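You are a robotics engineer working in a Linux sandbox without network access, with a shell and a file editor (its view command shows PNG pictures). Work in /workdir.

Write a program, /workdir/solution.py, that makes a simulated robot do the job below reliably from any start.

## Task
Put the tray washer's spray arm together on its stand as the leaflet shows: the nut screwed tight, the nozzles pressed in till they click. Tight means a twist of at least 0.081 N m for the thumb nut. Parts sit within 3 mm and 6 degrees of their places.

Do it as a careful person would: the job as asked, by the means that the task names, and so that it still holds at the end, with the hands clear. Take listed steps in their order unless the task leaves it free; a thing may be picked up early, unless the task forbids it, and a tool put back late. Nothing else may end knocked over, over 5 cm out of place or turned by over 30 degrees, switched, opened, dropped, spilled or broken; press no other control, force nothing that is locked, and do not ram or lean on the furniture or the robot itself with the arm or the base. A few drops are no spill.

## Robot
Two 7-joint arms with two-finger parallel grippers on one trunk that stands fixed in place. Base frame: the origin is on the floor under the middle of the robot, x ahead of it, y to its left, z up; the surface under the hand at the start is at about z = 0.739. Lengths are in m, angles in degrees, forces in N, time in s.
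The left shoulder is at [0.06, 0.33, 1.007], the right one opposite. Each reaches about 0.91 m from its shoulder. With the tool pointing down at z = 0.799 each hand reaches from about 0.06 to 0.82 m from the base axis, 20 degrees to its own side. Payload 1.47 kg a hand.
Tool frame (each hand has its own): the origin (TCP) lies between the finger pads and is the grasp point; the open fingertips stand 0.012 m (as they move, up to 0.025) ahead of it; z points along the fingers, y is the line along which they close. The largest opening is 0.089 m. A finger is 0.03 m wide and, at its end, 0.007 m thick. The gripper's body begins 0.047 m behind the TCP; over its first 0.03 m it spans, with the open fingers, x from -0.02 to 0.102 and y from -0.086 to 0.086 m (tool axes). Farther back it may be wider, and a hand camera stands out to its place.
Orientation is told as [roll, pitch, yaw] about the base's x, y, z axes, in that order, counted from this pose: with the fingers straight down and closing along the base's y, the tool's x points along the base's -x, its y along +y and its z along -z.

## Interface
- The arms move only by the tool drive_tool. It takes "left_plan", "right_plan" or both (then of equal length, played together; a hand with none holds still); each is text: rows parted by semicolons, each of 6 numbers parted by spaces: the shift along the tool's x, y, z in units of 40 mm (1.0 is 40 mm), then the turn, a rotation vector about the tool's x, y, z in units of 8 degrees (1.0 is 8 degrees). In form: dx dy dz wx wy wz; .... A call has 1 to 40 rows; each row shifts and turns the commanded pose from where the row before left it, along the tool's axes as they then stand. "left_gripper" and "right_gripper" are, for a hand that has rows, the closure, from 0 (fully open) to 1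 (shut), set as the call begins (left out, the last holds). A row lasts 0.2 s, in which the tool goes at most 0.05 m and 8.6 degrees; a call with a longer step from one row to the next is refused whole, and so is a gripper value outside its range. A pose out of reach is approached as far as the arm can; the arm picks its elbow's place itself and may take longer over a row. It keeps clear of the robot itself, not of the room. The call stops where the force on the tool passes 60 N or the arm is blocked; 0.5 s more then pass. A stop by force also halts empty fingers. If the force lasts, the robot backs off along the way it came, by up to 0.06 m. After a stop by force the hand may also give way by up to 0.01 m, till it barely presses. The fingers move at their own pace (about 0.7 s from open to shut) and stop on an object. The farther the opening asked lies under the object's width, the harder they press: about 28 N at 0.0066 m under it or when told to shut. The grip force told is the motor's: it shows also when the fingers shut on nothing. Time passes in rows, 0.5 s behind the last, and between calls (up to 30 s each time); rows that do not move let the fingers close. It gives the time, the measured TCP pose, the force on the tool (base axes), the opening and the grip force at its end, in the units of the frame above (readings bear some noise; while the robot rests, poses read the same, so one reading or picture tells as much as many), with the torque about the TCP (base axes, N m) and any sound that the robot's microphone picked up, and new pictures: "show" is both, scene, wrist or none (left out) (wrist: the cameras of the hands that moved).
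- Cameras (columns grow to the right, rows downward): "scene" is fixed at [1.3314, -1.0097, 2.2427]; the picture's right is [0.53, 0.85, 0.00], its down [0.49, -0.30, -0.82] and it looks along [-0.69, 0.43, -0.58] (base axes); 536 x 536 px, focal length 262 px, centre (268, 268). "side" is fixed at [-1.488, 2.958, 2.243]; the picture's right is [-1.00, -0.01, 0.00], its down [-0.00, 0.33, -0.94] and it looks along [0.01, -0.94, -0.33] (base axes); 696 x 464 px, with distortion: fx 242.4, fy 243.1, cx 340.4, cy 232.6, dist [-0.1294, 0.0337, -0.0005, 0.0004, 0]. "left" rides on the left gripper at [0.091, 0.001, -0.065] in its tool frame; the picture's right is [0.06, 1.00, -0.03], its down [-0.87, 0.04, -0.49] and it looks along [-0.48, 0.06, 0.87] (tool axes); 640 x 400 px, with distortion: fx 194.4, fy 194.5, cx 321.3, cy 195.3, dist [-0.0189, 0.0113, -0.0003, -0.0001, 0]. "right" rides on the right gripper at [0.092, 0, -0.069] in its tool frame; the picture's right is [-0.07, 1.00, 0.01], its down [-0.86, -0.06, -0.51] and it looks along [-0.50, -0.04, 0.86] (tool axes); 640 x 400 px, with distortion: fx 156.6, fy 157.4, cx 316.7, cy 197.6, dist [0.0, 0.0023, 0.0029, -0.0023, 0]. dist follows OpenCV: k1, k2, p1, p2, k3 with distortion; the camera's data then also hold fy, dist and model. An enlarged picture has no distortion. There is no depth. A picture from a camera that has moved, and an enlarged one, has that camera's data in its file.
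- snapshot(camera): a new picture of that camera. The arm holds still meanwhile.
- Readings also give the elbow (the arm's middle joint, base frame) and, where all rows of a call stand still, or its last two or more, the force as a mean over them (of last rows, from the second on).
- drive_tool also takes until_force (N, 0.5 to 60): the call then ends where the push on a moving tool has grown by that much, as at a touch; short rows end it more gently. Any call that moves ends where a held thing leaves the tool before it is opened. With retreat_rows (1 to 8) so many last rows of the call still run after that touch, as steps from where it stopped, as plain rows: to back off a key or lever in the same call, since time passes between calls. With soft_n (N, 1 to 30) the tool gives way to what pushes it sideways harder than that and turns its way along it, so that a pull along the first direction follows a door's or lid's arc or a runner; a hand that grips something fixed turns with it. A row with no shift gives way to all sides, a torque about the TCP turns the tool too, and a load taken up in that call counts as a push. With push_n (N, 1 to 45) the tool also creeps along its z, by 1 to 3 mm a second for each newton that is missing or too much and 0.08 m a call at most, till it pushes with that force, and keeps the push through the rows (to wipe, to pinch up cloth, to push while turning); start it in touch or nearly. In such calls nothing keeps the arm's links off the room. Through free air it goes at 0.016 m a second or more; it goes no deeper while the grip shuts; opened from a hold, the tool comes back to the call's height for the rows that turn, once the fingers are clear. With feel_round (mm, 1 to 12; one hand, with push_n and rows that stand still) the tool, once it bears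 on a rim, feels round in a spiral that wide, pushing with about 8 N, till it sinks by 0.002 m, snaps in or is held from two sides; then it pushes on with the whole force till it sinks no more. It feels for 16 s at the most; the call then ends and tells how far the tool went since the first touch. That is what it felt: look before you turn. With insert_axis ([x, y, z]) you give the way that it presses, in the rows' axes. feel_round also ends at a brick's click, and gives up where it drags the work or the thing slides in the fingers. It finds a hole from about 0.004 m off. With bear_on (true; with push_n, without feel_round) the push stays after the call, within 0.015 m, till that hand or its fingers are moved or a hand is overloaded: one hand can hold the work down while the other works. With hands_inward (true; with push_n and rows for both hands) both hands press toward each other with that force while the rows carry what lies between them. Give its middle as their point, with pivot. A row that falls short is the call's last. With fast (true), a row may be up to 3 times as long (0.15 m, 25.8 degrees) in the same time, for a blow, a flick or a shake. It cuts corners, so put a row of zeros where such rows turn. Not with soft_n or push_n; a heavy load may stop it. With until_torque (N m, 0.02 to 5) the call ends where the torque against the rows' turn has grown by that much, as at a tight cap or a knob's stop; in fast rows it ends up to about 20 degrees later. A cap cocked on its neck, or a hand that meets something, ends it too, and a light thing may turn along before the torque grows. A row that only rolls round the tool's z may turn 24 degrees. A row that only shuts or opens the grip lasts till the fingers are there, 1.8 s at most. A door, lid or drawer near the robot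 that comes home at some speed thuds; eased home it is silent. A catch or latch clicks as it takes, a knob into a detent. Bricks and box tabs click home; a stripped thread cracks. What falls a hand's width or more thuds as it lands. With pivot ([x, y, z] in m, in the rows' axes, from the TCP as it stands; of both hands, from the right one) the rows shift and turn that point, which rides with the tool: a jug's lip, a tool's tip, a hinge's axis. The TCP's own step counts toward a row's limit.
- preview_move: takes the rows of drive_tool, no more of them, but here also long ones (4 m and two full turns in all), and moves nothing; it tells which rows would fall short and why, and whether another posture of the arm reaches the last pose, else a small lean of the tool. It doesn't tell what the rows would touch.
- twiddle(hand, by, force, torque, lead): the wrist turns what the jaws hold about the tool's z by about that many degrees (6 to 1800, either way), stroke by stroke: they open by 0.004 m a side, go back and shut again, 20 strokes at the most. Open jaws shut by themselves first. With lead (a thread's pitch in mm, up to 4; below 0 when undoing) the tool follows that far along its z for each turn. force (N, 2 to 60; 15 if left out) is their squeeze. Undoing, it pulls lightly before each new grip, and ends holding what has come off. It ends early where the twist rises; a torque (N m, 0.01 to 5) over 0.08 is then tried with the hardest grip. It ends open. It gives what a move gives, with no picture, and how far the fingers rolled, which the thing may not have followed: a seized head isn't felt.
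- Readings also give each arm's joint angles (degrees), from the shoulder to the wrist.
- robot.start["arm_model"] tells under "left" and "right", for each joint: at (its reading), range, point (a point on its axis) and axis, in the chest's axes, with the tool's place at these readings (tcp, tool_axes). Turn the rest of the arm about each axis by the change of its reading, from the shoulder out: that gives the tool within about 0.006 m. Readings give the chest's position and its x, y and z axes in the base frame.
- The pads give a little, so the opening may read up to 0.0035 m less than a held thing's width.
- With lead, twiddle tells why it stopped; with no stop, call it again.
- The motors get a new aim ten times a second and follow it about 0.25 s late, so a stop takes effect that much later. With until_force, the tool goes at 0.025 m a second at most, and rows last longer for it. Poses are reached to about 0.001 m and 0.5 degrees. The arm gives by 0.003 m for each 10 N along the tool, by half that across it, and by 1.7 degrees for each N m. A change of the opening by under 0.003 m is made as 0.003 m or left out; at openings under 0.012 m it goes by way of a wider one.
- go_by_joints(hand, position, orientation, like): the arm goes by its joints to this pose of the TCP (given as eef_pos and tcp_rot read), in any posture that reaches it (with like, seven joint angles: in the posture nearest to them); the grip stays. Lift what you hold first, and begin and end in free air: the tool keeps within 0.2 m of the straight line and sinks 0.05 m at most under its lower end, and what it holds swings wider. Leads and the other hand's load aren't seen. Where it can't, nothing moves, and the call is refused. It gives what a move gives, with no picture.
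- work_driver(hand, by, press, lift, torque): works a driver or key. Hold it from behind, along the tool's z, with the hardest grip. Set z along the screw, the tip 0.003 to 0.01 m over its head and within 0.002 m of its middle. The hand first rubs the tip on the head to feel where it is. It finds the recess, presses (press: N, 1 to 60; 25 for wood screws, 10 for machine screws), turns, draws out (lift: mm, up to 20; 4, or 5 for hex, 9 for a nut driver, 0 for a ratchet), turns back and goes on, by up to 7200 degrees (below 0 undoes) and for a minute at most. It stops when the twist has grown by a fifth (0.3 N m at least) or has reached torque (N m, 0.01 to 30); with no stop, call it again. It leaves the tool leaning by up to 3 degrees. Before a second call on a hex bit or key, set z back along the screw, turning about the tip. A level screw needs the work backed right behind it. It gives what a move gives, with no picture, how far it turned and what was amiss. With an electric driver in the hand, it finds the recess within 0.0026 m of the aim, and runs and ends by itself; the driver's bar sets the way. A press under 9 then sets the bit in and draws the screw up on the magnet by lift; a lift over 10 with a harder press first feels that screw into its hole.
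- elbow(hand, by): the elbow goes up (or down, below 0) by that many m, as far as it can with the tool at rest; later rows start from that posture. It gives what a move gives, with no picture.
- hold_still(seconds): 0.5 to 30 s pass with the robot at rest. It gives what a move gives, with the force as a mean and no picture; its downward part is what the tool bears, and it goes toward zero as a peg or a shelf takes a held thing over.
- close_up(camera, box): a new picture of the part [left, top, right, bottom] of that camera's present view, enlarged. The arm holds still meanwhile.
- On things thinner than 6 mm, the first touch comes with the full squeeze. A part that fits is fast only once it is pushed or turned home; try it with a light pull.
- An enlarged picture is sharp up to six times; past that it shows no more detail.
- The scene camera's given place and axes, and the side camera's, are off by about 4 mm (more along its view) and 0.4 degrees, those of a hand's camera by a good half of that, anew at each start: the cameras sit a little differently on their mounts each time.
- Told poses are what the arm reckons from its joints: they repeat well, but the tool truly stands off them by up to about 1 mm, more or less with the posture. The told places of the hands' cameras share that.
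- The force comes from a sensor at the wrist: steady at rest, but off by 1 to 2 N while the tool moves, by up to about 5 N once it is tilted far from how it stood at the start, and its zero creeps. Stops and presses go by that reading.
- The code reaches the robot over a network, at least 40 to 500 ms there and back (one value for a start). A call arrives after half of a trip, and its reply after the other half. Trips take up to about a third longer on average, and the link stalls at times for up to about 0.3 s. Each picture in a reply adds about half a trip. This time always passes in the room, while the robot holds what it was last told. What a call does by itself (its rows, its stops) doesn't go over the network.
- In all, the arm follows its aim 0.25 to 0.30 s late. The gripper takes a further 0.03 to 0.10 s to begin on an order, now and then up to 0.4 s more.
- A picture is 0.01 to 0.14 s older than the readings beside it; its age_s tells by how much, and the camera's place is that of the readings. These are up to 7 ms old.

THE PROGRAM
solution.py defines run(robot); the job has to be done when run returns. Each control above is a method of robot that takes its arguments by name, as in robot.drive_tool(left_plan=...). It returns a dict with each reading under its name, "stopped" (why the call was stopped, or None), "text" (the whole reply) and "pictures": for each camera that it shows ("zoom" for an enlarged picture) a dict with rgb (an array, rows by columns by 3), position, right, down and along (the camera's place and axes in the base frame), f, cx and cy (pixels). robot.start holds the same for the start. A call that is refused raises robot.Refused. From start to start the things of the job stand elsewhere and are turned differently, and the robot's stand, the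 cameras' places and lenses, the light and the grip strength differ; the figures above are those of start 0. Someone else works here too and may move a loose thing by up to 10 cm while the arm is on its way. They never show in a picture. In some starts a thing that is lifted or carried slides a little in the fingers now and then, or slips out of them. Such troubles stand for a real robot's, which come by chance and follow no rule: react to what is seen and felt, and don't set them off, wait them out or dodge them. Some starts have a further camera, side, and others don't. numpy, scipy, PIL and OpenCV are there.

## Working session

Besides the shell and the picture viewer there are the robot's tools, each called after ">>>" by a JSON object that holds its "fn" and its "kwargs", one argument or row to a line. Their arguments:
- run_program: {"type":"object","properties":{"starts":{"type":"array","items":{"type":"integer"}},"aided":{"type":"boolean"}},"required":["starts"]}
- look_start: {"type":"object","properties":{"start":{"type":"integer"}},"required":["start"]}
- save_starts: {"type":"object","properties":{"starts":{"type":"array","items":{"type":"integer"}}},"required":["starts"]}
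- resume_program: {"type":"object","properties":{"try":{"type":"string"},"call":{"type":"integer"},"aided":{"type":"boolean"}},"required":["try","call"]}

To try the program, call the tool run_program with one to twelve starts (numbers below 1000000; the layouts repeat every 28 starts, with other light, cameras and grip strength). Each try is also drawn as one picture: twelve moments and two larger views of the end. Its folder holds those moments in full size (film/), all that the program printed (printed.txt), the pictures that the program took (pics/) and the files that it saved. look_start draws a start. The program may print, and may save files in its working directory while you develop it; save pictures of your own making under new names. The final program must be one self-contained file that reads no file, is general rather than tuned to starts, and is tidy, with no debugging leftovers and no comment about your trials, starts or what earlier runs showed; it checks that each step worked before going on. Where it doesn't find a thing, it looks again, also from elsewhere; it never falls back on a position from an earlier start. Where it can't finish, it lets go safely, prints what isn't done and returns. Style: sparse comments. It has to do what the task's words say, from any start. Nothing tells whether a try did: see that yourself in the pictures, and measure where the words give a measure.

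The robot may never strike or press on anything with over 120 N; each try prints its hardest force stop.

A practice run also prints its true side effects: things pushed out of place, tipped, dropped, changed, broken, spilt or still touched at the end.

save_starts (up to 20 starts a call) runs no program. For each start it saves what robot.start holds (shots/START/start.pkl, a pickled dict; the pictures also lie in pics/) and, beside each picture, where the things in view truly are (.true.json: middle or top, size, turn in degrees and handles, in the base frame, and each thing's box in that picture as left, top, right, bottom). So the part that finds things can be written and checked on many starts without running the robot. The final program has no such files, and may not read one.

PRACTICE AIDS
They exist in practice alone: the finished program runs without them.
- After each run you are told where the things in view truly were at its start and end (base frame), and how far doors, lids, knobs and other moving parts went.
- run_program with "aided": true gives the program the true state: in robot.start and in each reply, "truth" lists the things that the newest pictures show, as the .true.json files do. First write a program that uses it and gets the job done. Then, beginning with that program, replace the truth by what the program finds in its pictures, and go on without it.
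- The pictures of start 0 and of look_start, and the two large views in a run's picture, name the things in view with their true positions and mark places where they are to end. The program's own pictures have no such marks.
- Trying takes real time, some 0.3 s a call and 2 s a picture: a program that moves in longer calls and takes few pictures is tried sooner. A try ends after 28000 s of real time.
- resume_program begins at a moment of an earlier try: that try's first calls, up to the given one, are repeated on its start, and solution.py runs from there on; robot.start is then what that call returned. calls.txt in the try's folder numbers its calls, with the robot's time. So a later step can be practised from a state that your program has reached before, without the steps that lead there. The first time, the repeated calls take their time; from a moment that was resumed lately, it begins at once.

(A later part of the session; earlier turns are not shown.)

```bash
cd /workdir && cat src/j_fetch.py src/i_bench.py
```

```text
# ---------------------------------------------------------------- picking parts up

TIP_HEIGHT = {"ring": 0.002, "nut": 0.004, "bar": 0.003, "nozzle": 0.0135}
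GRASP_LEANS = (0, -10, -20, -30, -40, -50, 12, 24)
PLAY = 0.014
HOVER = 0.055


def grasp_pose(part, yaw, lean):
    """Leaning fingers take the part near their lower corner."""
    R = tool_axes(yaw, lean)
    x = 0.01 * np.clip(lean / 25, -1, 1)
    tips = part.foot + UP * (TIP_HEIGHT[part.kind] + (0.015 - abs(x)) * np.sin(np.radians(abs(lean))))
    return tips - R @ [x, 0, tip_length(part.width)], R


def corner_pose(corner, yaw, lean):
    """The pose that has the fingertips' lower corner at this point."""
    R = tool_axes(yaw, lean)
    return corner - R @ [0.015 * np.sign(lean), 0, tip_length(0)], R


def set_pose(held, foot, yaw):
    """The pose that stands the held part upright with its foot there."""
    up = held.axes[:, 2]
    R = tool_axes(yaw, np.degrees(np.arctan2(-up[0], -up[2])))
    return foot - R @ held.foot, R


def yaws(part):
    return bearing(part.axes[:, 0]) + (np.array([0, 180]) if part.kind == "bar" else np.arange(0, 360, 15))


class Nudge:
    """Swinging one end of a bar that lies too far out nearer, with the shut fingers hooked behind it."""

    HOOK_HEIGHT = 0.01

    def __init__(self, hand, bar, along, degrees):
        self.hand, self.bar, self.along, self.degrees = hand, bar, along, degrees
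        self.far_side = np.sign(bar.axes[:, 1] @ (bar.foot - hand.arm.shoulder))
        self.length = np.radians(degrees) * (abs(along) + 150) * MM
        self.lead_in = -0.008 / self.length
        self.leans = None

    def bar_at(self, share):
        end = np.sign(self.along)
        return self.bar.moved(rotation=turn(UP, -end * self.far_side * self.degrees * share),
                              about=self.bar.at([-150 * end, 0, 0]))

    def pose(self, share, lean):
        bar = self.bar_at(share)
        point, out = bar.at([self.along, 0, 0]), bar.axes[:, 1] * self.far_side
        askew = np.radians(np.clip(wrap(bearing(point - self.hand.arm.shoulder) - bearing(out)), -50, 50))
        overhang = (bar.height - self.HOOK_HEIGHT) * np.tan(np.radians(-lean)) * np.cos(askew)
        corner = point + UP * self.HOOK_HEIGHT + out * (bar.width / 2 + overhang + 0.008 * abs(np.sin(askew)))
        return corner_pose(corner, bearing(out) + np.degrees(askew) + 180, lean)

    def choose_leans(self, obstacles, table):
        def easiest(share):
            return cheapest([(-lean / 15, lean) for lean in range(-10, -61, -5)], lambda lean: self.hand.strain(
                [raised(self.pose(share, lean), by) for by in (0, HOVER)], obstacles, table, 0))

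        costs, self.leans = zip(easiest(self.lead_in), easiest(0.5), easiest(1))
        return max(costs)

    def approach(self):
        return raised(self.pose(self.lead_in, self.leans[0]), HOVER)

    def path(self):
        return [self.pose(share, np.interp(share, [0, 0.5, 1], self.leans))
                for share in np.linspace(self.lead_in, 1, min(40, 16 + int(self.length / 0.008)))]


class Fetcher(Bench):
    def entry(self, seat):
        """How far over its seat a part begins to go in."""
        if seat.foot[2] < self.table + 0.02:
            return 0.03
        return STEM * MM * self.scale if seat.kind == "nozzle" else self.stand.top[2] - seat.foot[2]

    def over(self, seat, pose):
        """The pose from which to look at a seat: a leaning hand stands aside, so that its load does not hide it."""
        p, R = raised(pose, self.entry(seat) + 0.024)
        return p - at_height(R[:, 2], 0) * 0.04 * (R[2, 0] > 0), R

    def choose_setting(self, hand, held, seats):
        """The easiest (cost, (seat, pose)) among (cost, seat) for the held part."""
        first = seats[0][1]
        on_spindle = norm((first.foot - self.stand.foot)[:2]) < 0.01
        obstacles = self.obstacles(*[part for part in [self.stand] + self.mounted if on_spindle
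                                     or part.kind == "bar" and first.foot[2] > part.foot[2]])
        options = []
        for cost, seat in seats:
            for yaw in yaws(seat):
                pose = set_pose(held, seat.foot, yaw)
                options.append((cost + hand.effort(pose) / 2 + self.misgiving(hand, pose), (seat, pose)))
        return cheapest(options, lambda option: hand.strain(
            [self.over(*option), option[1]], obstacles, self.table, held.width + PLAY, held))

    def choose_grasp(self, part, seats, obstacles, settings):
        """The easiest (cost, (hand, yaw, lean)) that also lets the hand set the part on one of its seats."""
        def strain(option):
            hand, yaw, lean = option
            pose = grasp_pose(part, yaw, lean)
            cost = hand.strain([pose, raised(pose, HOVER)], obstacles, self.table, part.width + PLAY)
            if cost < np.inf and (hand, lean) not in settings:
                settings[hand, lean] = self.choose_setting(hand, part.carried(pose, ORIGIN), seats)[0]
            return cost + settings.get((hand, lean), 0) + self.misgiving(hand, pose)

        return cheapest([(hand.effort(grasp_pose(part, yaw, lean)) / 2 + abs(lean) / 7, (hand, yaw, lean))
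                         for hand in self.hands for yaw in yaws(part) for lean in GRASP_LEANS], strain)

    def fetch(self, name, seats):
        """Finds a loose part, takes it and lifts it; gives the hand that holds it."""
        searches, settings = 0, {}
        for _ in range(16):
            for hand in self.hands:
                if hand.held:
                    return hand
            parts = [part for part in self.loose if part.name == name]
            if not parts:
                if searches == 3:
                    raise Missing(f"the {self.lying_at(name, UP)} was not found")
                self.search(searches)
                searches += 1
                continue
            (cost, choice), part = min(((self.choose_grasp(part, seats, self.obstacles(part), settings), part)
                                        for part in parts), key=lambda pair: pair[0][0])
            nudge = part.kind == "bar" and self.plan_nudge(part, seats, cost, settings)
            if nudge:
                self.draw_in(nudge)
            elif choice:
                self.take(part, *choice)
            elif self.really_there(part):
                if self.berth < 0.001:
                    raise Trouble(f"no hand can take the {part}")
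                self.berth, settings = self.berth - BERTH / 3, {}
        raise Trouble(f"the {self.lying_at(name, UP)} could not be picked up")

    def really_there(self, part):
        try:
            hand = self.go_and_look(part.top)
        except Trouble:
            self.mistaken.append(part)
            self.loose.remove(part)
            return False
        return bool(self.confirm(hand, part))

    def take(self, part, hand, yaw, lean):
        hand.grip(part.width + PLAY)
        self.bring(hand, raised(grasp_pose(part, yaw, lean), HOVER))
        seen = self.confirm(hand, part)
        if seen:
            self.close_on(hand, seen, grasp_pose(seen, yaw + bearing(seen.axes[:, 0] @ part.axes), lean))

    def close_on(self, hand, part, pose):
        hand.settle(raised(pose, 0.03), 0.001)
        if hand.shift(pose[0] - hand.pose[0], 0.004, until_force=6)["stopped"]:
            hand.shift(UP * 0.002)
        if hand.pose[0][2] < pose[0][2] + 0.005:
            hand.grip(0)
        if not -0.008 < hand.opening - part.width < 0.002:
            hand.grip(part.width + PLAY)
            hand.shift(UP * HOVER)
            raise Trouble(f"the fingers missed the {part}")
        p, R = hand.pose
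        self.loose.remove(part)
        if part.foot[2] < self.table + 0.004:
            self.vacated.append(part)
        hand.hold(part.moved(R[:, 1] * ((p - part.middle) @ R[:, 1]),
                             turn(UP, wrap(tool_yaw((p, R)) - bearing(part.axes[:, 0]), 180) * part.upright)))
        hand.shift(UP * HOVER, 0.008)

    def plan_nudge(self, bar, seats, cost_now, settings):
        """A nudge that makes the bar easier to take than it is now, or None."""
        def remoteness(moved):
            return 60 * max(0.0, min(norm((moved.foot - hand.arm.shoulder)[:2]) for hand in self.hands) - 0.7)

        def strain(nudge):
            gap = min(part_gap(nudge.bar_at(t), obstacles) for t in (0.25, 0.5, 0.75, 1, 1.1))
            cost = np.inf if gap < 0.003 else nudge.choose_leans(obstacles, self.table) + 3 * ramp(gap, 0.03, 0)
            if cost == np.inf:
                return cost
            moved = nudge.bar_at(1)
            return cost + min(self.choose_grasp(moved, seats, obstacles, settings)[0], 12 + remoteness(moved))

        if cost_now < 4:
            return None
        obstacles = self.obstacles(bar)
        cost, nudge = cheapest([(degrees / 30 + 60 / abs(along), Nudge(hand, bar, along, degrees))
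                                for hand in self.hands for along in (-140, -100, -55, 55, 100, 140)
                                for degrees in (8, 15, 22, 30, 38, 46)], strain)
        return nudge if cost < cost_now + 1 else None

    def draw_in(self, nudge):
        hand = nudge.hand
        hand.grip(0)
        self.bring(hand, nudge.approach())
        nudge.bar = self.confirm(hand, nudge.bar)
        if nudge.bar:
            path = nudge.path()
            hand.settle(raised(path[0], 0.025), 0.002)
            blocked = hand.shift(path[0][0] - hand.pose[0], 0.004, until_force=6)["stopped"] \
                or hand.drive(hand.rows(path[1:]), until_force=12)["stopped"]
            hand.shift(UP * HOVER)
            self.look_round(hand, nudge.bar)
            if blocked:
                raise Trouble("the bar could not be drawn nearer")

    def let_go(self, hand, rise):
        hand.grip(hand.opening + PLAY)
        hand.shift(UP * rise, 0.015)

    def put_down(self, hand):
        """Stands the held part on the table, where a part lay before."""
        name = hand.held.name
        seats = [(0, Part(name, at_height(gone.foot, self.table), self.scale, gone.axes))
                 for gone in self.vacated if name != "bar" or gone.name == "bar"]
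        choice = self.choose_setting(hand, hand.held, seats)[1] if seats else None
        if choice is None:
            raise Trouble(f"there is no place to put the {hand.held} down")
        self.bring(hand, raised(choice[1], HOVER))
        hand.shift(-UP * (HOVER + 0.01), 0.004, until_force=4)
        self.loose.append(choice[0])
        self.let_go(hand, HOVER)


# ---------------------------------------------------------------- the workplace

NOMINAL_TABLE = 0.739
SURVEY_HEIGHT = 1.15
BERTH = 0.015
COUNTS = {"bar": 1, "yellow": 1, "green": 1, "red": 2, "blue": 4, "black": 1}


class Bench:
    """What stands where, and the ways of looking for it."""

    def __init__(self, robot):
        self.rig = Rig(robot)
        self.hands = [Hand(self.rig, name) for name in HANDS]
        self.table, self.scale = NOMINAL_TABLE, 1.0
        self.leaflet = self.stand = None
        self.clutter, self.holder, self.berth = [], balls([], 0), BERTH
        self.loose, self.mounted, self.vacated = [], [], []
        self.failed, self.mistaken = [], []
        self.last_goal = (self.hands[0], self.hands[0].pose)

    def other(self, hand):
        return self.hands[hand is self.hands[0]]

    def obstacles(self, *ignored):
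        solids = [balls(self.clutter, 0.004 + self.berth), balls([0, 0, 1], 0.05)]
        if self.leaflet:
            solids.append(balls(self.leaflet.solid(0.011), 0.011 + self.berth))
        if not any(part.kind == "nozzle" and part.upright for part in ignored):
            solids.append(self.holder)
        return np.vstack(solids + [part.solid() for part in [self.stand] + self.loose + self.mounted
                                   if part and part not in ignored])

    def travel(self, hand, pose):
        hand.travel(pose, np.vstack([self.obstacles(), self.other(hand).solid()]), self.table)

    def park(self, hand):
        home = np.array([0.52, 0.55 * hand.side, 1.12])
        if norm(hand.pose[0] - home) > 0.02:
            self.travel(hand, (home, tool_axes(180 + 25 * hand.side)))

    def bring(self, hand, pose):
        self.last_goal = (hand, pose)
        self.park(self.other(hand))
        self.travel(hand, pose)

    def best_pose(self, options):
        """The easiest of (cost, (hand, poses)) for an open, empty hand."""
        obstacles = self.obstacles()
        _, best = cheapest(options, lambda option: option[0].strain(option[1], obstacles, self.table, WIDEST))
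        if best is None:
            raise Trouble("no hand reaches a place to look from")
        return best

    def misgiving(self, hand, pose):
        """A cost for a pose like those from which this step has failed."""
        return 1.5 * sum(hand is tried and norm((pose[0] - p)[:2]) < 0.03 and angle_between(pose[1][:, 0], R[:, 0]) < 40
                         for tried, (p, R) in self.failed)

    def go_and_look(self, point, avoid=()):
        """Brings a hand to look down on the point, apart from the camera places to avoid; gives that hand."""
        options = []
        for hand in [hand for hand in self.hands if hand.held] or self.hands:
            for yaw, lean in itertools.product(range(0, 360, 20), (0, -15, -30, -45)):
                pose = (point + UP * 0.085, tool_axes(yaw, lean))
                again = sum(norm(hand.camera(pose).origin - place) < 0.1 for place in avoid)
                options.append((hand.effort(pose) - lean / 15 + 5 * again + self.misgiving(hand, pose), (hand, [pose])))
        hand, (pose,) = self.best_pose(options)
        if not hand.held and hand.opening < 0.04:
            hand.grip(0.045)
        self.bring(hand, pose)
        return hand

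    def unblocked(self, view, hand=None, parts=()):
        """The view less what the leaflet, the hand's load and these parts cover."""
        load = [hand.holding()] if hand and hand.held else []
        return view.without(np.vstack([self.leaflet.at(grid(*[np.linspace(0, 1, 12)] * 2)), self.leaflet.heel]),
                            *[part.skin(2) for part in load + list(parts)])

    # ---- the first look round

    def survey(self, variant=0):
        views = []
        x, y, yaw = ((0.5, 0.23, 0), (0.58, 0.3, 35), (0.54, 0.42, 60))[variant % 3]
        for hand in self.hands:
            for turned, lean in ((5, -10), (5, 20), (180, 10), (240, 10)):
                pose = (np.array([x, y * hand.side, SURVEY_HEIGHT]), tool_axes((yaw + turned) * hand.side, lean))
                hand.travel(pose, np.vstack([self.obstacles(), self.other(hand).solid()]), self.table)
                if not hand.mount_error.any():
                    hand.calibrate()
                views.append(hand.look())
                if lean == 20:
                    views.append(hand.look(grid([0.62, 0.95], [-0.2 * hand.side, 0.45 * hand.side], [self.table])))
        return views

    def explore(self):
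        for hand in self.hands:
            hand.grip(WIDEST)
            hand.shift(UP * (SURVEY_HEIGHT - hand.pose[0][2]), 0.04)
        views = []
        for variant in range(3):
            views += self.survey(variant)
            self.leaflet = Leaflet.spot(views, self.table)
            clear = [self.unblocked(view) for view in views] if self.leaflet else []
            stands = spot_stands(clear, self.table) if clear else []
            if stands:
                break
        else:
            raise Trouble("the leaflet or the stand was not found")
        self.stand, _ = fit_part(clear, Part("stand", stands[0][1], 1.0), np.eye(3) * 0.014, growth=0.06)
        self.table = self.stand.foot[2]
        self.clutter = spot_clutter(clear, self.table)
        self.measure_stand()
        self.leaflet, _ = Leaflet(*self.leaflet.pose, self.table).fitted(views, 0.008)
        self.take_stock(clear, Area(), COUNTS)

    def measure_stand(self):
        """Two pictures from different distances give the stand's place, the parts' scale and the table's height."""
        tried = []
        for _ in range(3):
            options = []
            for hand, yaw, lean, back in itertools.product(self.hands, range(0, 360, 20), (0, -15, 15), (0, 0.06)):
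                near = (self.stand.top + UP * 0.055, tool_axes(yaw, lean))
                far = (near[0] + UP * 0.13 - heading(bearing(near[0] - hand.arm.shoulder)) * back, near[1])
                again = sum(norm(hand.camera(near).origin - place) < 0.08 for place in tried)
                options.append((hand.effort(far) + abs(lean) / 15 + 5 * back + 5 * again, (hand, [far, near])))
            hand, poses = self.best_pose(options)
            views = []
            for pose in poses:
                self.bring(hand, pose)
                views.append(hand.look(self.stand.skin(12)))
            tried.append(views[1].origin)
            stands, qualities = zip(*[fit_part([view], self.stand, np.eye(3) * 0.012) for view in views])
            far, near = (fit_part([view], stand, np.eye(3) * 0.003)[0].foot - view.origin
                         for view, stand in zip(views, stands))
            growth = norm(views[0].origin - views[1].origin) / norm(far - near)
            if min(qualities) > 0.33 and abs(growth - 1) < 0.04:
                self.stand = Part("stand", views[1].origin + near * growth, self.stand.scale * growth)
                self.table, self.scale = self.stand.foot[2], self.stand.scale
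                return
        raise Trouble("the stand could not be measured")

    def note_stand(self, place, turned=0.0):
        """Notes that the stand has slid to this place and that what it carries has turned."""
        shift = at_height(place - self.stand.foot, 0)
        self.mounted = [part.moved(shift, turn(UP, turned), self.stand.foot) for part in self.mounted]
        self.stand = self.stand.moved(shift)

    def sight_stand(self, hand):
        """Measures the stand's place anew; gives how much higher than noted this hand's camera shows it."""
        view = self.unblocked(hand.look(self.stand.skin(6)), hand, self.mounted)
        rough, _ = fit_part([view], self.stand, level(0.016))
        seen, quality = best_fit(fit_part([view], guess, np.eye(3) * 0.004) for guess in (self.stand, rough))
        if quality > 0.36:
            self.note_stand(seen.foot)
            return seen.foot[2] - self.stand.foot[2]
        view = self.unblocked(hand.look(), hand)
        for _, place in spot_stands([view], self.table):
            seen, quality = fit_part([view], Part("stand", place, self.scale), level(0.025))
            if quality > 0.3 and norm(seen.foot - self.stand.foot) < 0.15:
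                self.note_stand(seen.foot)
                break
        raise Trouble("the stand is not where it was")

    def read_leaflet(self):
        marks, sightings = self.leaflet.at(Leaflet.TELLING), []
        for _ in range(5):
            options = []
            for hand, lean, (out, aside, z) in itertools.product(self.hands, range(-15, 46, 10), grid(
                    np.arange(-0.05, 0.3, 0.05), [-0.4, -0.2, 0, 0.2, 0.4], [0.24, 0.3, 0.36, 0.42])):
                p = self.leaflet.foot + self.leaflet.front * out + self.leaflet.across * aside + UP * z
                pose = (p, tool_axes(bearing(self.leaflet.at([0.6, 0]) - p), lean))
                camera = hand.camera(pose)
                rays = marks - camera.origin
                hidden = ~camera.frames(marks, 8) | (rays @ pose[1] @ [1, 0, 0.9] < 0)
                detail = (-unit(rays) @ self.leaflet.normal / np.linalg.norm(rays, axis=1)).min()
                again = sum(norm(camera.origin - view.origin) < 0.1 for _, view in sightings)
                options.append((hand.effort(pose) + 8 / max(detail, 0.1) + 6 * hidden.sum() + 4 * again, (hand, [pose])))
            hand, (pose,) = self.best_pose(options)
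            self.bring(hand, pose)
            view = hand.look(self.leaflet.at(grid([-0.03, 1.03], [0.03, 1.03])))
            sightings.append((self.leaflet.fitted([view], 0.008)[0], view))
            reading = Leaflet.read(sightings) or Leaflet.read(sightings[-1:])
            if reading:
                return reading
        raise Trouble("the leaflet could not be read")

    # ---- loose parts

    def lying_at(self, name, place):
        return Part(name, at_height(place, self.table + (KIND[name] == "nozzle") * HOLDER_FLOOR * MM), self.scale)

    def take_stock(self, views, area, names):
        """Notes anew where these loose parts lie, as far as the pictures show them."""
        for name in names:
            count = COUNTS[name] - sum(part.name == name for part in self.mounted)
            sample = self.lying_at(name, (0, 0))
            if name == "bar":
                score, place, yaw = spot_bar(views, area, sample.top[2], self.scale)
                found = [self.lying_at(name, place).moved(rotation=turn(UP, yaw))] if score > 0.35 else []
            else:
                found = [self.lying_at(name, place)
                         for _, place in spot_parts(views, area, name, sample.top[2] - sample.height / 3)
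                         if not any(wrong.name == name and norm((wrong.foot - place)[:2]) < 0.015
                                    for wrong in self.mistaken)]
            if found:
                self.loose = [part for part in self.loose if part.name != name] + found[:count]
        slab = [part.at(circle(15, 1, 8)[0]) for part in self.loose if part.kind == "nozzle" and part.upright]
        self.holder = balls(slab, 0.01)

    def sight(self, hand, part):
        """The part as a picture shows it near its noted place, or None."""
        if part.kind == "bar":
            view = hand.look()
            seen, quality = best_fit(fit_part([view], part.moved(part.at([x, 0, 0]) - part.foot), level(0.012), [UP * 0.07])
                                     for x in (0,) + SOCKETS[1:-1])
            return seen if quality > 0.36 else None
        view = hand.look(part.skin(24))
        blobs = spot_parts([view], Area(part.foot, 0.035, 0.001), part.name, part.top[2] - part.height / 3)
        fits = [fit_part([view], part.moved(at_height(place - part.foot, 0)), level(0.007),
                         above=STEM - 0.1 if part.kind == "nozzle" else -1)
                for place in [part.foot] + [place for _, place in blobs[:3]]]
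        seen, quality = best_fit(found for found in fits if coloured(view, found[0]))
        return seen if quality > 0.3 else None

    def in_sight(self, name):
        """Whether such a part is known to lie loose or to be held."""
        return any(part and part.name == name for part in self.loose + [hand.held for hand in self.hands])

    def confirm(self, hand, part):
        """The part measured from close by, if it still lies where it was noted; else the notes are put right."""
        seen = self.sight(hand, part)
        if seen is None:
            self.mistaken.append(part)
            self.look_round(hand, part)
            return None
        self.loose[self.loose.index(part)] = seen
        return seen if norm(seen.foot - part.foot) < 0.012 else None

    def look_round(self, hand, part):
        self.loose.remove(part)
        view = self.unblocked(hand.look(), hand, self.mounted)
        names = ("red", "blue") if part.kind == "nozzle" else (part.name,)
        self.take_stock([view], Area(part.foot, 0.32 if part.kind == "bar" else 0.2, 0.002), names)

    def search(self, variant):
        if variant == 1:
            self.mistaken = []
        for hand in self.hands:
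            hand.grip(WIDEST)
        self.take_stock([self.unblocked(view, None, self.mounted) for view in self.survey(variant)], Area(), COUNTS)
```

```bash
cd /workdir && cat src/h_hand.py src/e_parts.py
```

```text
# ---------------------------------------------------------------- hands

ORIGIN = (np.zeros(3), np.eye(3))
WIDEST = 0.089
STILL = "0 0 0 0 0 0"
FINGER_EDGES = np.array([[(15.5, 8, -18.7), (15.5, 11.3, -18.7)], [(15.5, 7.3, -2), (15.5, 7.3, -16)],
                         [(15.5, 2.5, -1.8), (15.5, 6.6, -1.8)], [(12, 0.1, -1.5), (-12, 0.1, -1.5)],
                         [(-14.4, 0.1, -3), (-14.4, 0.1, -22)]])
LEVERS = np.array([0.7, 0.7, 0.5, 0.5, 0.3, 0.3, 0.15])


def box_gap(points, radii, boxes):
    """The least gap between balls and boxes, each box given as its lowest and highest corner."""
    outside = np.maximum(np.maximum(boxes[:, :1] - points, points - boxes[:, 1:]), 0)
    return float((np.sqrt((outside ** 2).sum(2)) - radii).min(initial=1.0))


def part_gap(part, obstacles):
    half = np.array([BAR_LENGTH * MM * part.scale if part.kind == "bar" else part.width, part.width, part.height]) / 2
    return box_gap((obstacles[:, :3] - part.middle) @ part.axes, obstacles[:, 3], np.array([[-half, half]]))


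def gripper_boxes(opening):
    w, tip = opening / 2, tip_length(opening)
    finger = np.array([[(-0.015, w, tip - 0.017), (0.015, w + 0.008, tip)],
                       [(-0.015, w, tip - 0.04), (0.015, w + 0.013, tip - 0.017)]])
    return np.vstack([finger, np.sort(finger * [1, -1, 1], 1), [
        [(-0.018, -w - 0.03, -0.047), (0.018, w + 0.03, tip - 0.042)],
        [(-0.022, -w - 0.042, -0.11), (0.022, w + 0.042, -0.047)],
        [(-0.042, -0.052, -0.28), (0.042, 0.052, -0.075)],
        [(0.0, -0.048, -0.11), (0.105, 0.048, -0.047)]]])


class Rig:
    def __init__(self, robot):
        self.robot, self.state = robot, dict(robot.start)
        self.clicks = 0

    def call(self, control, **arguments):
        try:
            reply = getattr(self.robot, control)(**arguments)
        except self.robot.Refused as refusal:
            raise Trouble(f"{control} was refused: {refusal}") from refusal
        self.state.update(reply)
        self.clicks += any(sound in str(reply.get("heard")) for sound in ("snap", "click"))
        return reply


class Hand:
    def __init__(self, rig, name):
        self.rig, self.name, self.side = rig, name, SIDE[name]
        self.arm = Kinematics(rig.state["arm_model"][name], np.array(rig.state["chest position"]))
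        self.mount = Camera(rig.robot.start["pictures"][name]).carried(self.pose, ORIGIN)
        self.mount_error = np.zeros(4)
        self.held = None

    def reading(self, what):
        return np.array(self.rig.state[f"{self.name}_{what}"], float)

    @property
    def pose(self):
        turned = Rotation.from_euler("xyz", self.reading("tcp_rot"), degrees=True)
        return self.reading("eef_pos"), turned.as_matrix() @ TOOL_DOWN

    @property
    def opening(self):
        return float(self.reading("width"))

    @property
    def joints(self):
        return np.radians(self.reading("joint angles"))

    @property
    def force(self):
        return self.reading("contact_force")

    def twist(self, point):
        """The torque on the tool about the upright line through this point."""
        return float((self.reading("ft_torque") + np.cross(self.pose[0] - point, self.force))[2])

    def holding(self):
        return self.held.carried(ORIGIN, self.pose)

    def hold(self, part):
        self.held = part.carried(self.pose, ORIGIN)

    def check_load(self):
        if self.held and self.opening < 0.4 * self.held.width:
            lost, self.held = self.held, None
            raise Trouble(f"the {lost} has left the fingers")

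    def camera(self, pose=None):
        return self.mount.carried(ORIGIN, pose or self.pose)

    def view(self, picture):
        p, R = self.pose
        roll = turn(R[:, 2], self.mount_error[3])
        true = {axis: roll @ picture[axis] for axis in ("right", "down", "along")}
        true["position"] = p + roll @ (picture["position"] - p + R @ self.mount_error[:3])
        return View({**picture, **true}, (p, R), self.opening)

    def look(self, points=None):
        """A picture, enlarged to these points if any are given."""
        camera = self.camera()
        if points is None or not camera.frames(points).any():
            return self.view(self.rig.call("snapshot", camera=self.name)["pictures"][self.name])
        size = np.array([camera.width, camera.height])
        pixels = camera.project(points)
        pixels = np.clip(pixels[pixels[:, 0] > -9e3], 0, size)
        half = size / 2 * np.clip((np.ptp(pixels, axis=0) / size).max(), 1 / 6, 0.95)
        middle = np.clip((pixels.min(0) + pixels.max(0)) / 2, half, size - half)
        box = [int(v) for v in np.r_[middle - half, middle + half]]
        return self.view(self.rig.call("close_up", camera=self.name, box=box)["pictures"]["zoom"])

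    def calibrate(self):
        """Finds how the camera truly sits (shift, roll) from where it shows the fingertips."""
        def outline(x, _):
            roll = turn(UP, x[3])
            return p + (points @ roll - x[:3]) @ R.T, tangents @ roll @ R.T, True

        self.grip(0.05)
        p, R = self.pose
        edges = FINGER_EDGES * MM + [0, self.opening / 2, tip_length(self.opening)]
        points, tangents = lines(np.vstack([edges, edges * [1, -1, 1]]), 10)
        view = self.look(p + grid([-0.02, 0.02], [-0.04, 0.04], [0.005, 0.028]) @ R.T)
        view.open[:] = 1
        error, quality = fit([view], outline, np.zeros(4), [0.009, 0.009, 0.009, 1.5], (1, 0.6, 0.3, 0.15, 0.07))
        self.grip(WIDEST)
        if quality > 0.45:
            self.mount_error += error

    # ---- moving

    def rows(self, poses):
        rows, (p, R) = [], self.pose
        for next_p, next_R in poses:
            row = np.r_[(next_p - p) @ R / 0.04, np.degrees(rot_vector(R.T @ next_R)) / 8]
            rows.append(" ".join(f"{v:.5f}" for v in row))
            p, R = next_p, next_R
        return rows

    def drive(self, rows, **options):
        for i in range(0, len(rows), 40):
            reply = self.rig.call("drive_tool", **{f"{self.name}_plan": ";".join(rows[i:i + 40])}, **options)
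            self.check_load()
            if reply["stopped"]:
                break
        return reply

    def shift(self, by, step=0.02, **options):
        p, R = self.pose
        return self.drive(self.rows(between((p, R), (p + by, R), step, 8)), **options)

    def swing(self, point, degrees, step, **options):
        """Turns the tool about the upright line through this point."""
        p, R = self.pose
        turns = [turn(UP, angle) for angle in np.linspace(0, degrees, 2 + int(abs(degrees) / step - 0.01))[1:]]
        return self.drive(self.rows([(point + T @ (p - point), T @ R) for T in turns]), **options)

    def worry(self, move):
        """Aims off by this shift and turn while the aim runs once round a small circle, then comes back."""
        p, R = self.pose
        round_trip = [(p + move[:3] + heading(a) * 0.0025, rot(move[3:]) @ R) for a in range(0, 361, 60)]
        self.drive(self.rows(round_trip + [(p, R)]))

    def settle(self, goal, within=0.0007, tries=4):
        for _ in range(tries):
            p, R = self.pose
            if norm(goal[0] - p) < within and norm(rot_vector(R.T @ goal[1])) < 0.01:
                break
            self.drive(self.rows(between((p, R), goal, 0.02, 8)))
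        if norm(goal[0] - self.pose[0]) > 0.005:
            raise Trouble(f"the {self.name} hand does not reach its place")

    def grip(self, opening):
        if opening > self.opening:
            self.held = None
        return self.drive([STILL], **{f"{self.name}_gripper": float(np.clip(1 - opening / WIDEST, 0, 1))})

    # ---- planning

    def links(self, q):
        points = self.arm.forward(q)[0]
        return np.vstack([np.linspace(points[i], points[i + 1], n, endpoint=False)
                          for i, n in ((2, 4), (3, 2), (4, 9), (5, 2), (6, 1))])

    def solid(self, pose=None):
        """Balls that hold the arm as it is, or as it would be at this pose."""
        (p, R), q = pose or self.pose, self.arm.elbow_up(pose) if pose else self.joints
        return np.vstack([balls(self.links(q), 0.07),
                          balls(p + np.array([[0, 0, -0.02], [0.04, 0, -0.08], [0, 0, -0.17]]) @ R.T, 0.09)])

    def clearance(self, q, pose, obstacles, table, opening, held):
        """The least gap that arm, gripper and load leave to the table and to the obstacles (balls)."""
        p, R = pose
        boxes = gripper_boxes(opening)
        near = obstacles[np.linalg.norm(obstacles[:, :3] - (p - 0.1 * R[:, 2]), axis=1) < 0.24 + obstacles[:, 3]]
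        gaps = [box_gap((near[:, :3] - p) @ R, near[:, 3], boxes),
                p[2] + (boxes[4:] * R[2]).min(1).sum(1).min() - table - 0.004,
                (cdist(self.links(q), obstacles[:, :3]) - obstacles[:, 3]).min() - 0.052]
        if held:
            gaps.append(part_gap(held.carried(ORIGIN, pose), obstacles))
        return min(gaps)

    def effort(self, pose):
        """A small cost for the way from here to the pose."""
        roll = wrap(self.arm.sense * (bearing(pose[0] - self.arm.shoulder) - tool_yaw(pose)) - 180)
        return norm(pose[0] - self.reading("eef_pos")) + abs(roll - self.reading("joint angles")[6]) / 250

    def strain(self, poses, obstacles, table, opening, held=None):
        """How cramped or stretched the arm is at these poses; infinite if it cannot take one of them."""
        worst = 0.0
        for pose in poses:
            q = self.arm.elbow_up(pose)
            gap = -1 if q is None else self.clearance(q, pose, obstacles, table, opening, held)
            if gap < 0:
                return np.inf
            _, _, _, elbow, twist, bend, roll = np.abs(np.degrees(q))
            worst = max(worst, 4 * ramp(gap, 0.025, 0) ** 2 + 4 * ramp(elbow, 60, 30) ** 2 + 3 * ramp(twist, 35, 80)
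                        + 4 * ramp(bend, 30, 8) + 4 * ramp(roll, 140, 172))
        return worst

    def plain_ways(self, goal):
        """Straight to the goal or up, across and down, each way as the poses to stop at."""
        ends = (self.pose, goal)
        heights = min(p[2] for p, _ in ends) + np.array([0, 0.02, 0.05, 0.09, 0.14, 0.2, 0.28])
        return [[(at_height(p, z), R) for p, R in ends if p[2] < z] + [goal] for z in heights]

    def roundabout_ways(self, goal, table):
        ends, random = (self.pose, goal), np.random.default_rng(0)
        for _ in range(80):
            p = (ends[0][0] + goal[0]) / 2 + random.normal(0, 0.13, 3)
            via = (at_height(p, table + random.uniform(0.15, 0.42)),
                   tool_axes(random.uniform(0, 360), random.uniform(-25, 15)))
            first, last = ([raised(end, 0.06)] * random.integers(2) for end in ends)
            yield first + [via] + last + [goal]

    def route(self, goal, obstacles, table):
        """Stops (pose, joints) that lead to the goal clear of the obstacles, or None."""
        def gap(q):
            pose = self.arm.pose(q)
            room = self.clearance(q, pose, obstacles, table, self.opening, self.held)
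            return min(room, pose[0][2] - table - 0.05), pose[0]

        def passes(a, b, margin):
            return all(room >= min([margin] + [g - 0.003 + 0.12 * norm(p - end) for g, end in ends])
                       for room, p in map(gap, np.linspace(a, b, 3 + int(norm((b - a) * LEVERS) / 0.015))))

        final = self.arm.elbow_up(goal)
        if final is None or gap(final)[0] < -0.004:
            return None
        ends = [gap(self.joints), gap(final)]
        plain, roundabout = self.plain_ways(goal), list(self.roundabout_ways(goal, table))
        for ways, margin in ((plain, 0.03), (plain, 0.018), (roundabout, 0.025), (plain + roundabout, 0.008)):
            for poses in ways:
                joints = [self.arm.elbow_up(pose) for pose in poses]
                if all(q is not None for q in joints) and all(
                        passes(a, b, margin) for a, b in zip([self.joints] + joints, joints)):
                    return list(zip(poses, joints))
        return None

    def sweep(self, pose, joints):
        """The poses that the tool passes while the joints turn evenly to these angles."""
        count = 2 + int(np.abs(joints - self.joints).max() / 0.25)
        stops = [self.pose] + [self.arm.pose(q) for q in np.linspace(self.joints, joints, count)[1:-1]] + [pose]
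        return [step for a, b in zip(stops, stops[1:]) for step in between(a, b, 0.025, 8)]

    def travel(self, goal, obstacles, table):
        stops = self.route(goal, obstacles, table)
        if stops is None:
            raise Trouble(f"the {self.name} hand finds no clear way")
        for pose, joints in stops:
            angles = Rotation.from_matrix(pose[1] @ TOOL_DOWN).as_euler("xyz", degrees=True)
            try:
                reply = self.rig.call("go_by_joints", hand=self.name, position=pose[0].tolist(),
                                      orientation=angles.tolist(), like=np.degrees(joints).tolist())
            except Trouble:
                reply = self.drive(self.rows(self.sweep(pose, joints)))
            self.check_load()
            if reply["stopped"]:
                raise Trouble(f"the {self.name} hand was stopped on its way: {reply['stopped']}")


# ---------------------------------------------------------------- the parts

MM = 0.001
PROFILES = {  # (radius, height) in mm from foot to top, before scaling
    "stand": [(85, 0), (85, 11), (22, 11), (20.8, 42), (7.4, 42), (7.7, 80.5), (3.7, 85), (3.7, 95.5), (2.8, 96.5)],
    "ring": [(16.05, 0.1), (16, 10.7), (8.7, 10.7)],
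    "nut": [(10.7, 0.3), (10.7, 4.5), (13.6, 4.5), (13.6, 14.5), (8.45, 15), (4.2, 15)],
    "nozzle": [(4.6, 1.2), (4.8, 10), (9, 10), (9.15, 21.4), (5.7, 26.4)],
}
KIND = {"yellow": "ring", "black": "ring", "green": "nut", "red": "nozzle", "blue": "nozzle",
        "bar": "bar", "stand": "stand"}
HEIGHT = {"stand": 96, "ring": 10.7, "nut": 15, "nozzle": 26, "bar": 18.7}
WIDTH = {"stand": 170, "ring": 32, "nut": 27.5, "nozzle": 18, "bar": 34.3}
COLLAR, STEM, HOLDER_FLOOR, BAR_LENGTH, END_CAP, SOCKET_RADIUS = 42.3, 10, 6.5, 341.4, 6.1, 5.0
SOCKETS = tuple(47.7 * k for k in (-3, -2, -1, 1, 2, 3))


class Part:
    """A part's shape at a pose: foot is the middle of its underside, axes[:, 2] its own up."""

    def __init__(self, name, foot, scale, axes=None):
        self.name, self.kind, self.scale = name, KIND[name], scale
        self.foot = np.array(foot, float)
        self.axes = np.eye(3) if axes is None else axes
        self.height, self.width = HEIGHT[self.kind] * MM * scale, WIDTH[self.kind] * MM * scale
        self.middle = self.foot + self.axes[:, 2] * self.height / 2
        self.top = self.foot + self.axes[:, 2] * self.height
        self.upright = self.axes[2, 2] > 0.9

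    def __str__(self):
        return self.kind if self.name == self.kind else f"{self.name} {self.kind}"

    def at(self, mm):
        return self.foot + np.asarray(mm, float) * MM * self.scale @ self.axes.T

    def moved(self, shift=(0, 0, 0), rotation=np.eye(3), about=None):
        about = self.middle if about is None else about
        return Part(self.name, about + rotation @ (self.foot - about) + shift, self.scale, rotation @ self.axes)

    def carried(self, old, new):
        """Where it is after the tool that holds it has gone from pose old to pose new."""
        return self.moved(new[0] - old[0], new[1] @ old[1].T, old[0])

    def outline(self, view, above=-1.0):
        eye = (view.origin - self.foot) @ self.axes / (MM * self.scale)
        points, tangents, visible = bar_edges(eye) if self.kind == "bar" else turned_edges(PROFILES[self.kind], eye)
        return self.at(points), tangents @ self.axes.T, visible & (points[:, 2] > above)

    def skin(self, grow=0.0):
        """Points whose hull holds the part."""
        if self.kind == "bar":
            a, b = BAR_LENGTH / 2 + grow, WIDTH["bar"] / 2 + grow
            return self.at(grid(np.linspace(-a, a, 17), [-b, b], [-grow, HEIGHT["bar"] + grow]))
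        return self.at(np.vstack([circle(r + grow, h + dh, 12)[0]
                                  for r, h in PROFILES[self.kind] for dh in (-grow, grow)]))

    def solid(self):
        if self.kind == "bar":
            return balls(self.at(grid(np.linspace(-162, 162, 24), [-9, 9], [10])), 0.011)
        if self.kind == "stand":
            return np.vstack([balls(self.at(np.vstack([circle(r, 2, r // 2)[0] for r in (35, 55, 75)])), 0.012),
                              balls(self.at([[0, 0, 15], [0, 0, 30]]), 0.024),
                              balls(self.at(grid([0], [0], [58, 68, 78, 89])), 0.009)])
        return balls(self.top - self.axes[:, 2] * 0.007, self.width / 2 + 0.001)


def balls(points, radius):
    points = np.reshape(points, (-1, 3))
    return np.c_[points, np.full(len(points), radius)]


def circle(radius, height, count, x=0.0):
    a = np.arange(count) * 2 * np.pi / count
    c, s, zero = np.cos(a), np.sin(a), np.zeros(count)
    return np.stack([x + radius * c, radius * s, zero + height], 1), np.stack([-s, c, zero], 1)


def turned_edges(profile, eye):
    """The rims and flanks of a turned body, and which of their points the eye sees."""
    edges = [circle(r, h, 36 if r > 5 else 18) for r, h in profile]
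    walls = [(a, b) for a, b in zip(profile, profile[1:]) if b[1] > a[1]]
    off_axis = max(np.hypot(eye[0], eye[1]), 1e-6)
    flanks_seen = []
    for (r0, h0), (r1, h1) in walls:
        reach = (r0 + (r1 - r0) * (eye[2] - h0) / (h1 - h0)) / off_axis
        sides = [heading(bearing(eye) + s * np.degrees(np.arccos(np.clip(reach, -1, 1)))) for s in (-1, 1)]
        edges.append(lines([(d * r0 + UP * h0, d * r1 + UP * h1) for d in sides], int(min(12, (h1 - h0) / 2 + 1))))
        flanks_seen += [abs(reach) < 0.8] * len(edges[-1][0])
    points, tangents = (np.vstack(a) for a in zip(*edges))
    visible = np.r_[np.ones(len(points) - len(flanks_seen), bool), flanks_seen]
    way = eye - points
    nearest = -(points[:, :2] * way[:, :2]).sum(1) / ((way[:, :2] ** 2).sum(1) + 1e-9)
    for (r0, h0), (r1, h1) in walls:
        enter, leave = np.sort([(h - points[:, 2]) / (way[:, 2] + 1e-9) for h in (h0 + 0.1, h1 - 0.1)], 0)
        t = np.clip(nearest, np.maximum(enter, 0), leave)
        x, y, z = (points + way * t[:, None]).T
        visible &= (leave <= 0) | (np.hypot(x, y) > r0 + (r1 - r0) * (z - h0) / (h1 - h0) - 0.15)
    return points, tangents, visible


def bar_edges(eye):
    a, b, h = BAR_LENGTH / 2, WIDTH["bar"] / 2, HEIGHT["bar"]
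    edges = [circle(SOCKET_RADIUS, h, 24, x) + (eye[2] > h,) for x in SOCKETS] + [circle(8.2, h, 32) + (eye[2] > h,)]
    for s in (-1, 1):
        edges.append(lines([[(s * (a - END_CAP), -b, h), (s * (a - END_CAP), b, h)]], 10) + (eye[2] > h,))
        for z, open_face in ((h, eye[2] > h), (0, eye[2] < 0)):
            edges.append(lines([[(-a, s * b, z), (a, s * b, z)]], 28) + (open_face or s * eye[1] > b,))
            edges.append(lines([[(s * a, -b, z), (s * a, b, z)]], 6) + (open_face or s * eye[0] > a,))
    return (np.vstack([e[0] for e in edges]), np.vstack([e[1] for e in edges]),
            np.concatenate([np.full(len(e[0]), e[2]) for e in edges]))


def fit_part(views, part, shifts, turns=(), growth=0.0, about=None, above=-1.0):
    """The part moved by up to the given shifts and turns (rotation vectors) and resized, to match the pictures."""
    shifts, turns = np.reshape(shifts, (-1, 3)), np.reshape(turns, (-1, 3))
    n, m = len(shifts), len(turns)

    def placed(x):
        new = part.moved(x[:n] @ shifts, rot(x[n:n + m] @ turns), about)
        return Part(part.name, new.foot, part.scale * (1 + growth * x[-1]), new.axes)

    count = n + m + (growth > 0)
    x, quality = fit(views, lambda x, view: placed(x).outline(view, above), np.zeros(count), np.ones(count),
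                     (1, 0.4, 0.15) if count < 3 else (1, 0.6, 0.3, 0.15))
    return placed(x), quality


def coloured(view, part):
    """Whether the picture has the part's colour within its outline; black is the lack of any."""
    inside = view.hull(part.skin()) & (view.open > 0)
    if inside.sum() < 20:
        return False
    shares = {name: view.colours.like(name)[inside].mean() for name in HUES}
    return shares[part.name] > 0.25 if part.name in shares else max(shares.values()) < 0.35


def best_fit(fits):
    return max(fits, key=lambda found: found[1], default=(None, 0.0))


def level(reach):
    return [[reach, 0, 0], [0, reach, 0]]
```

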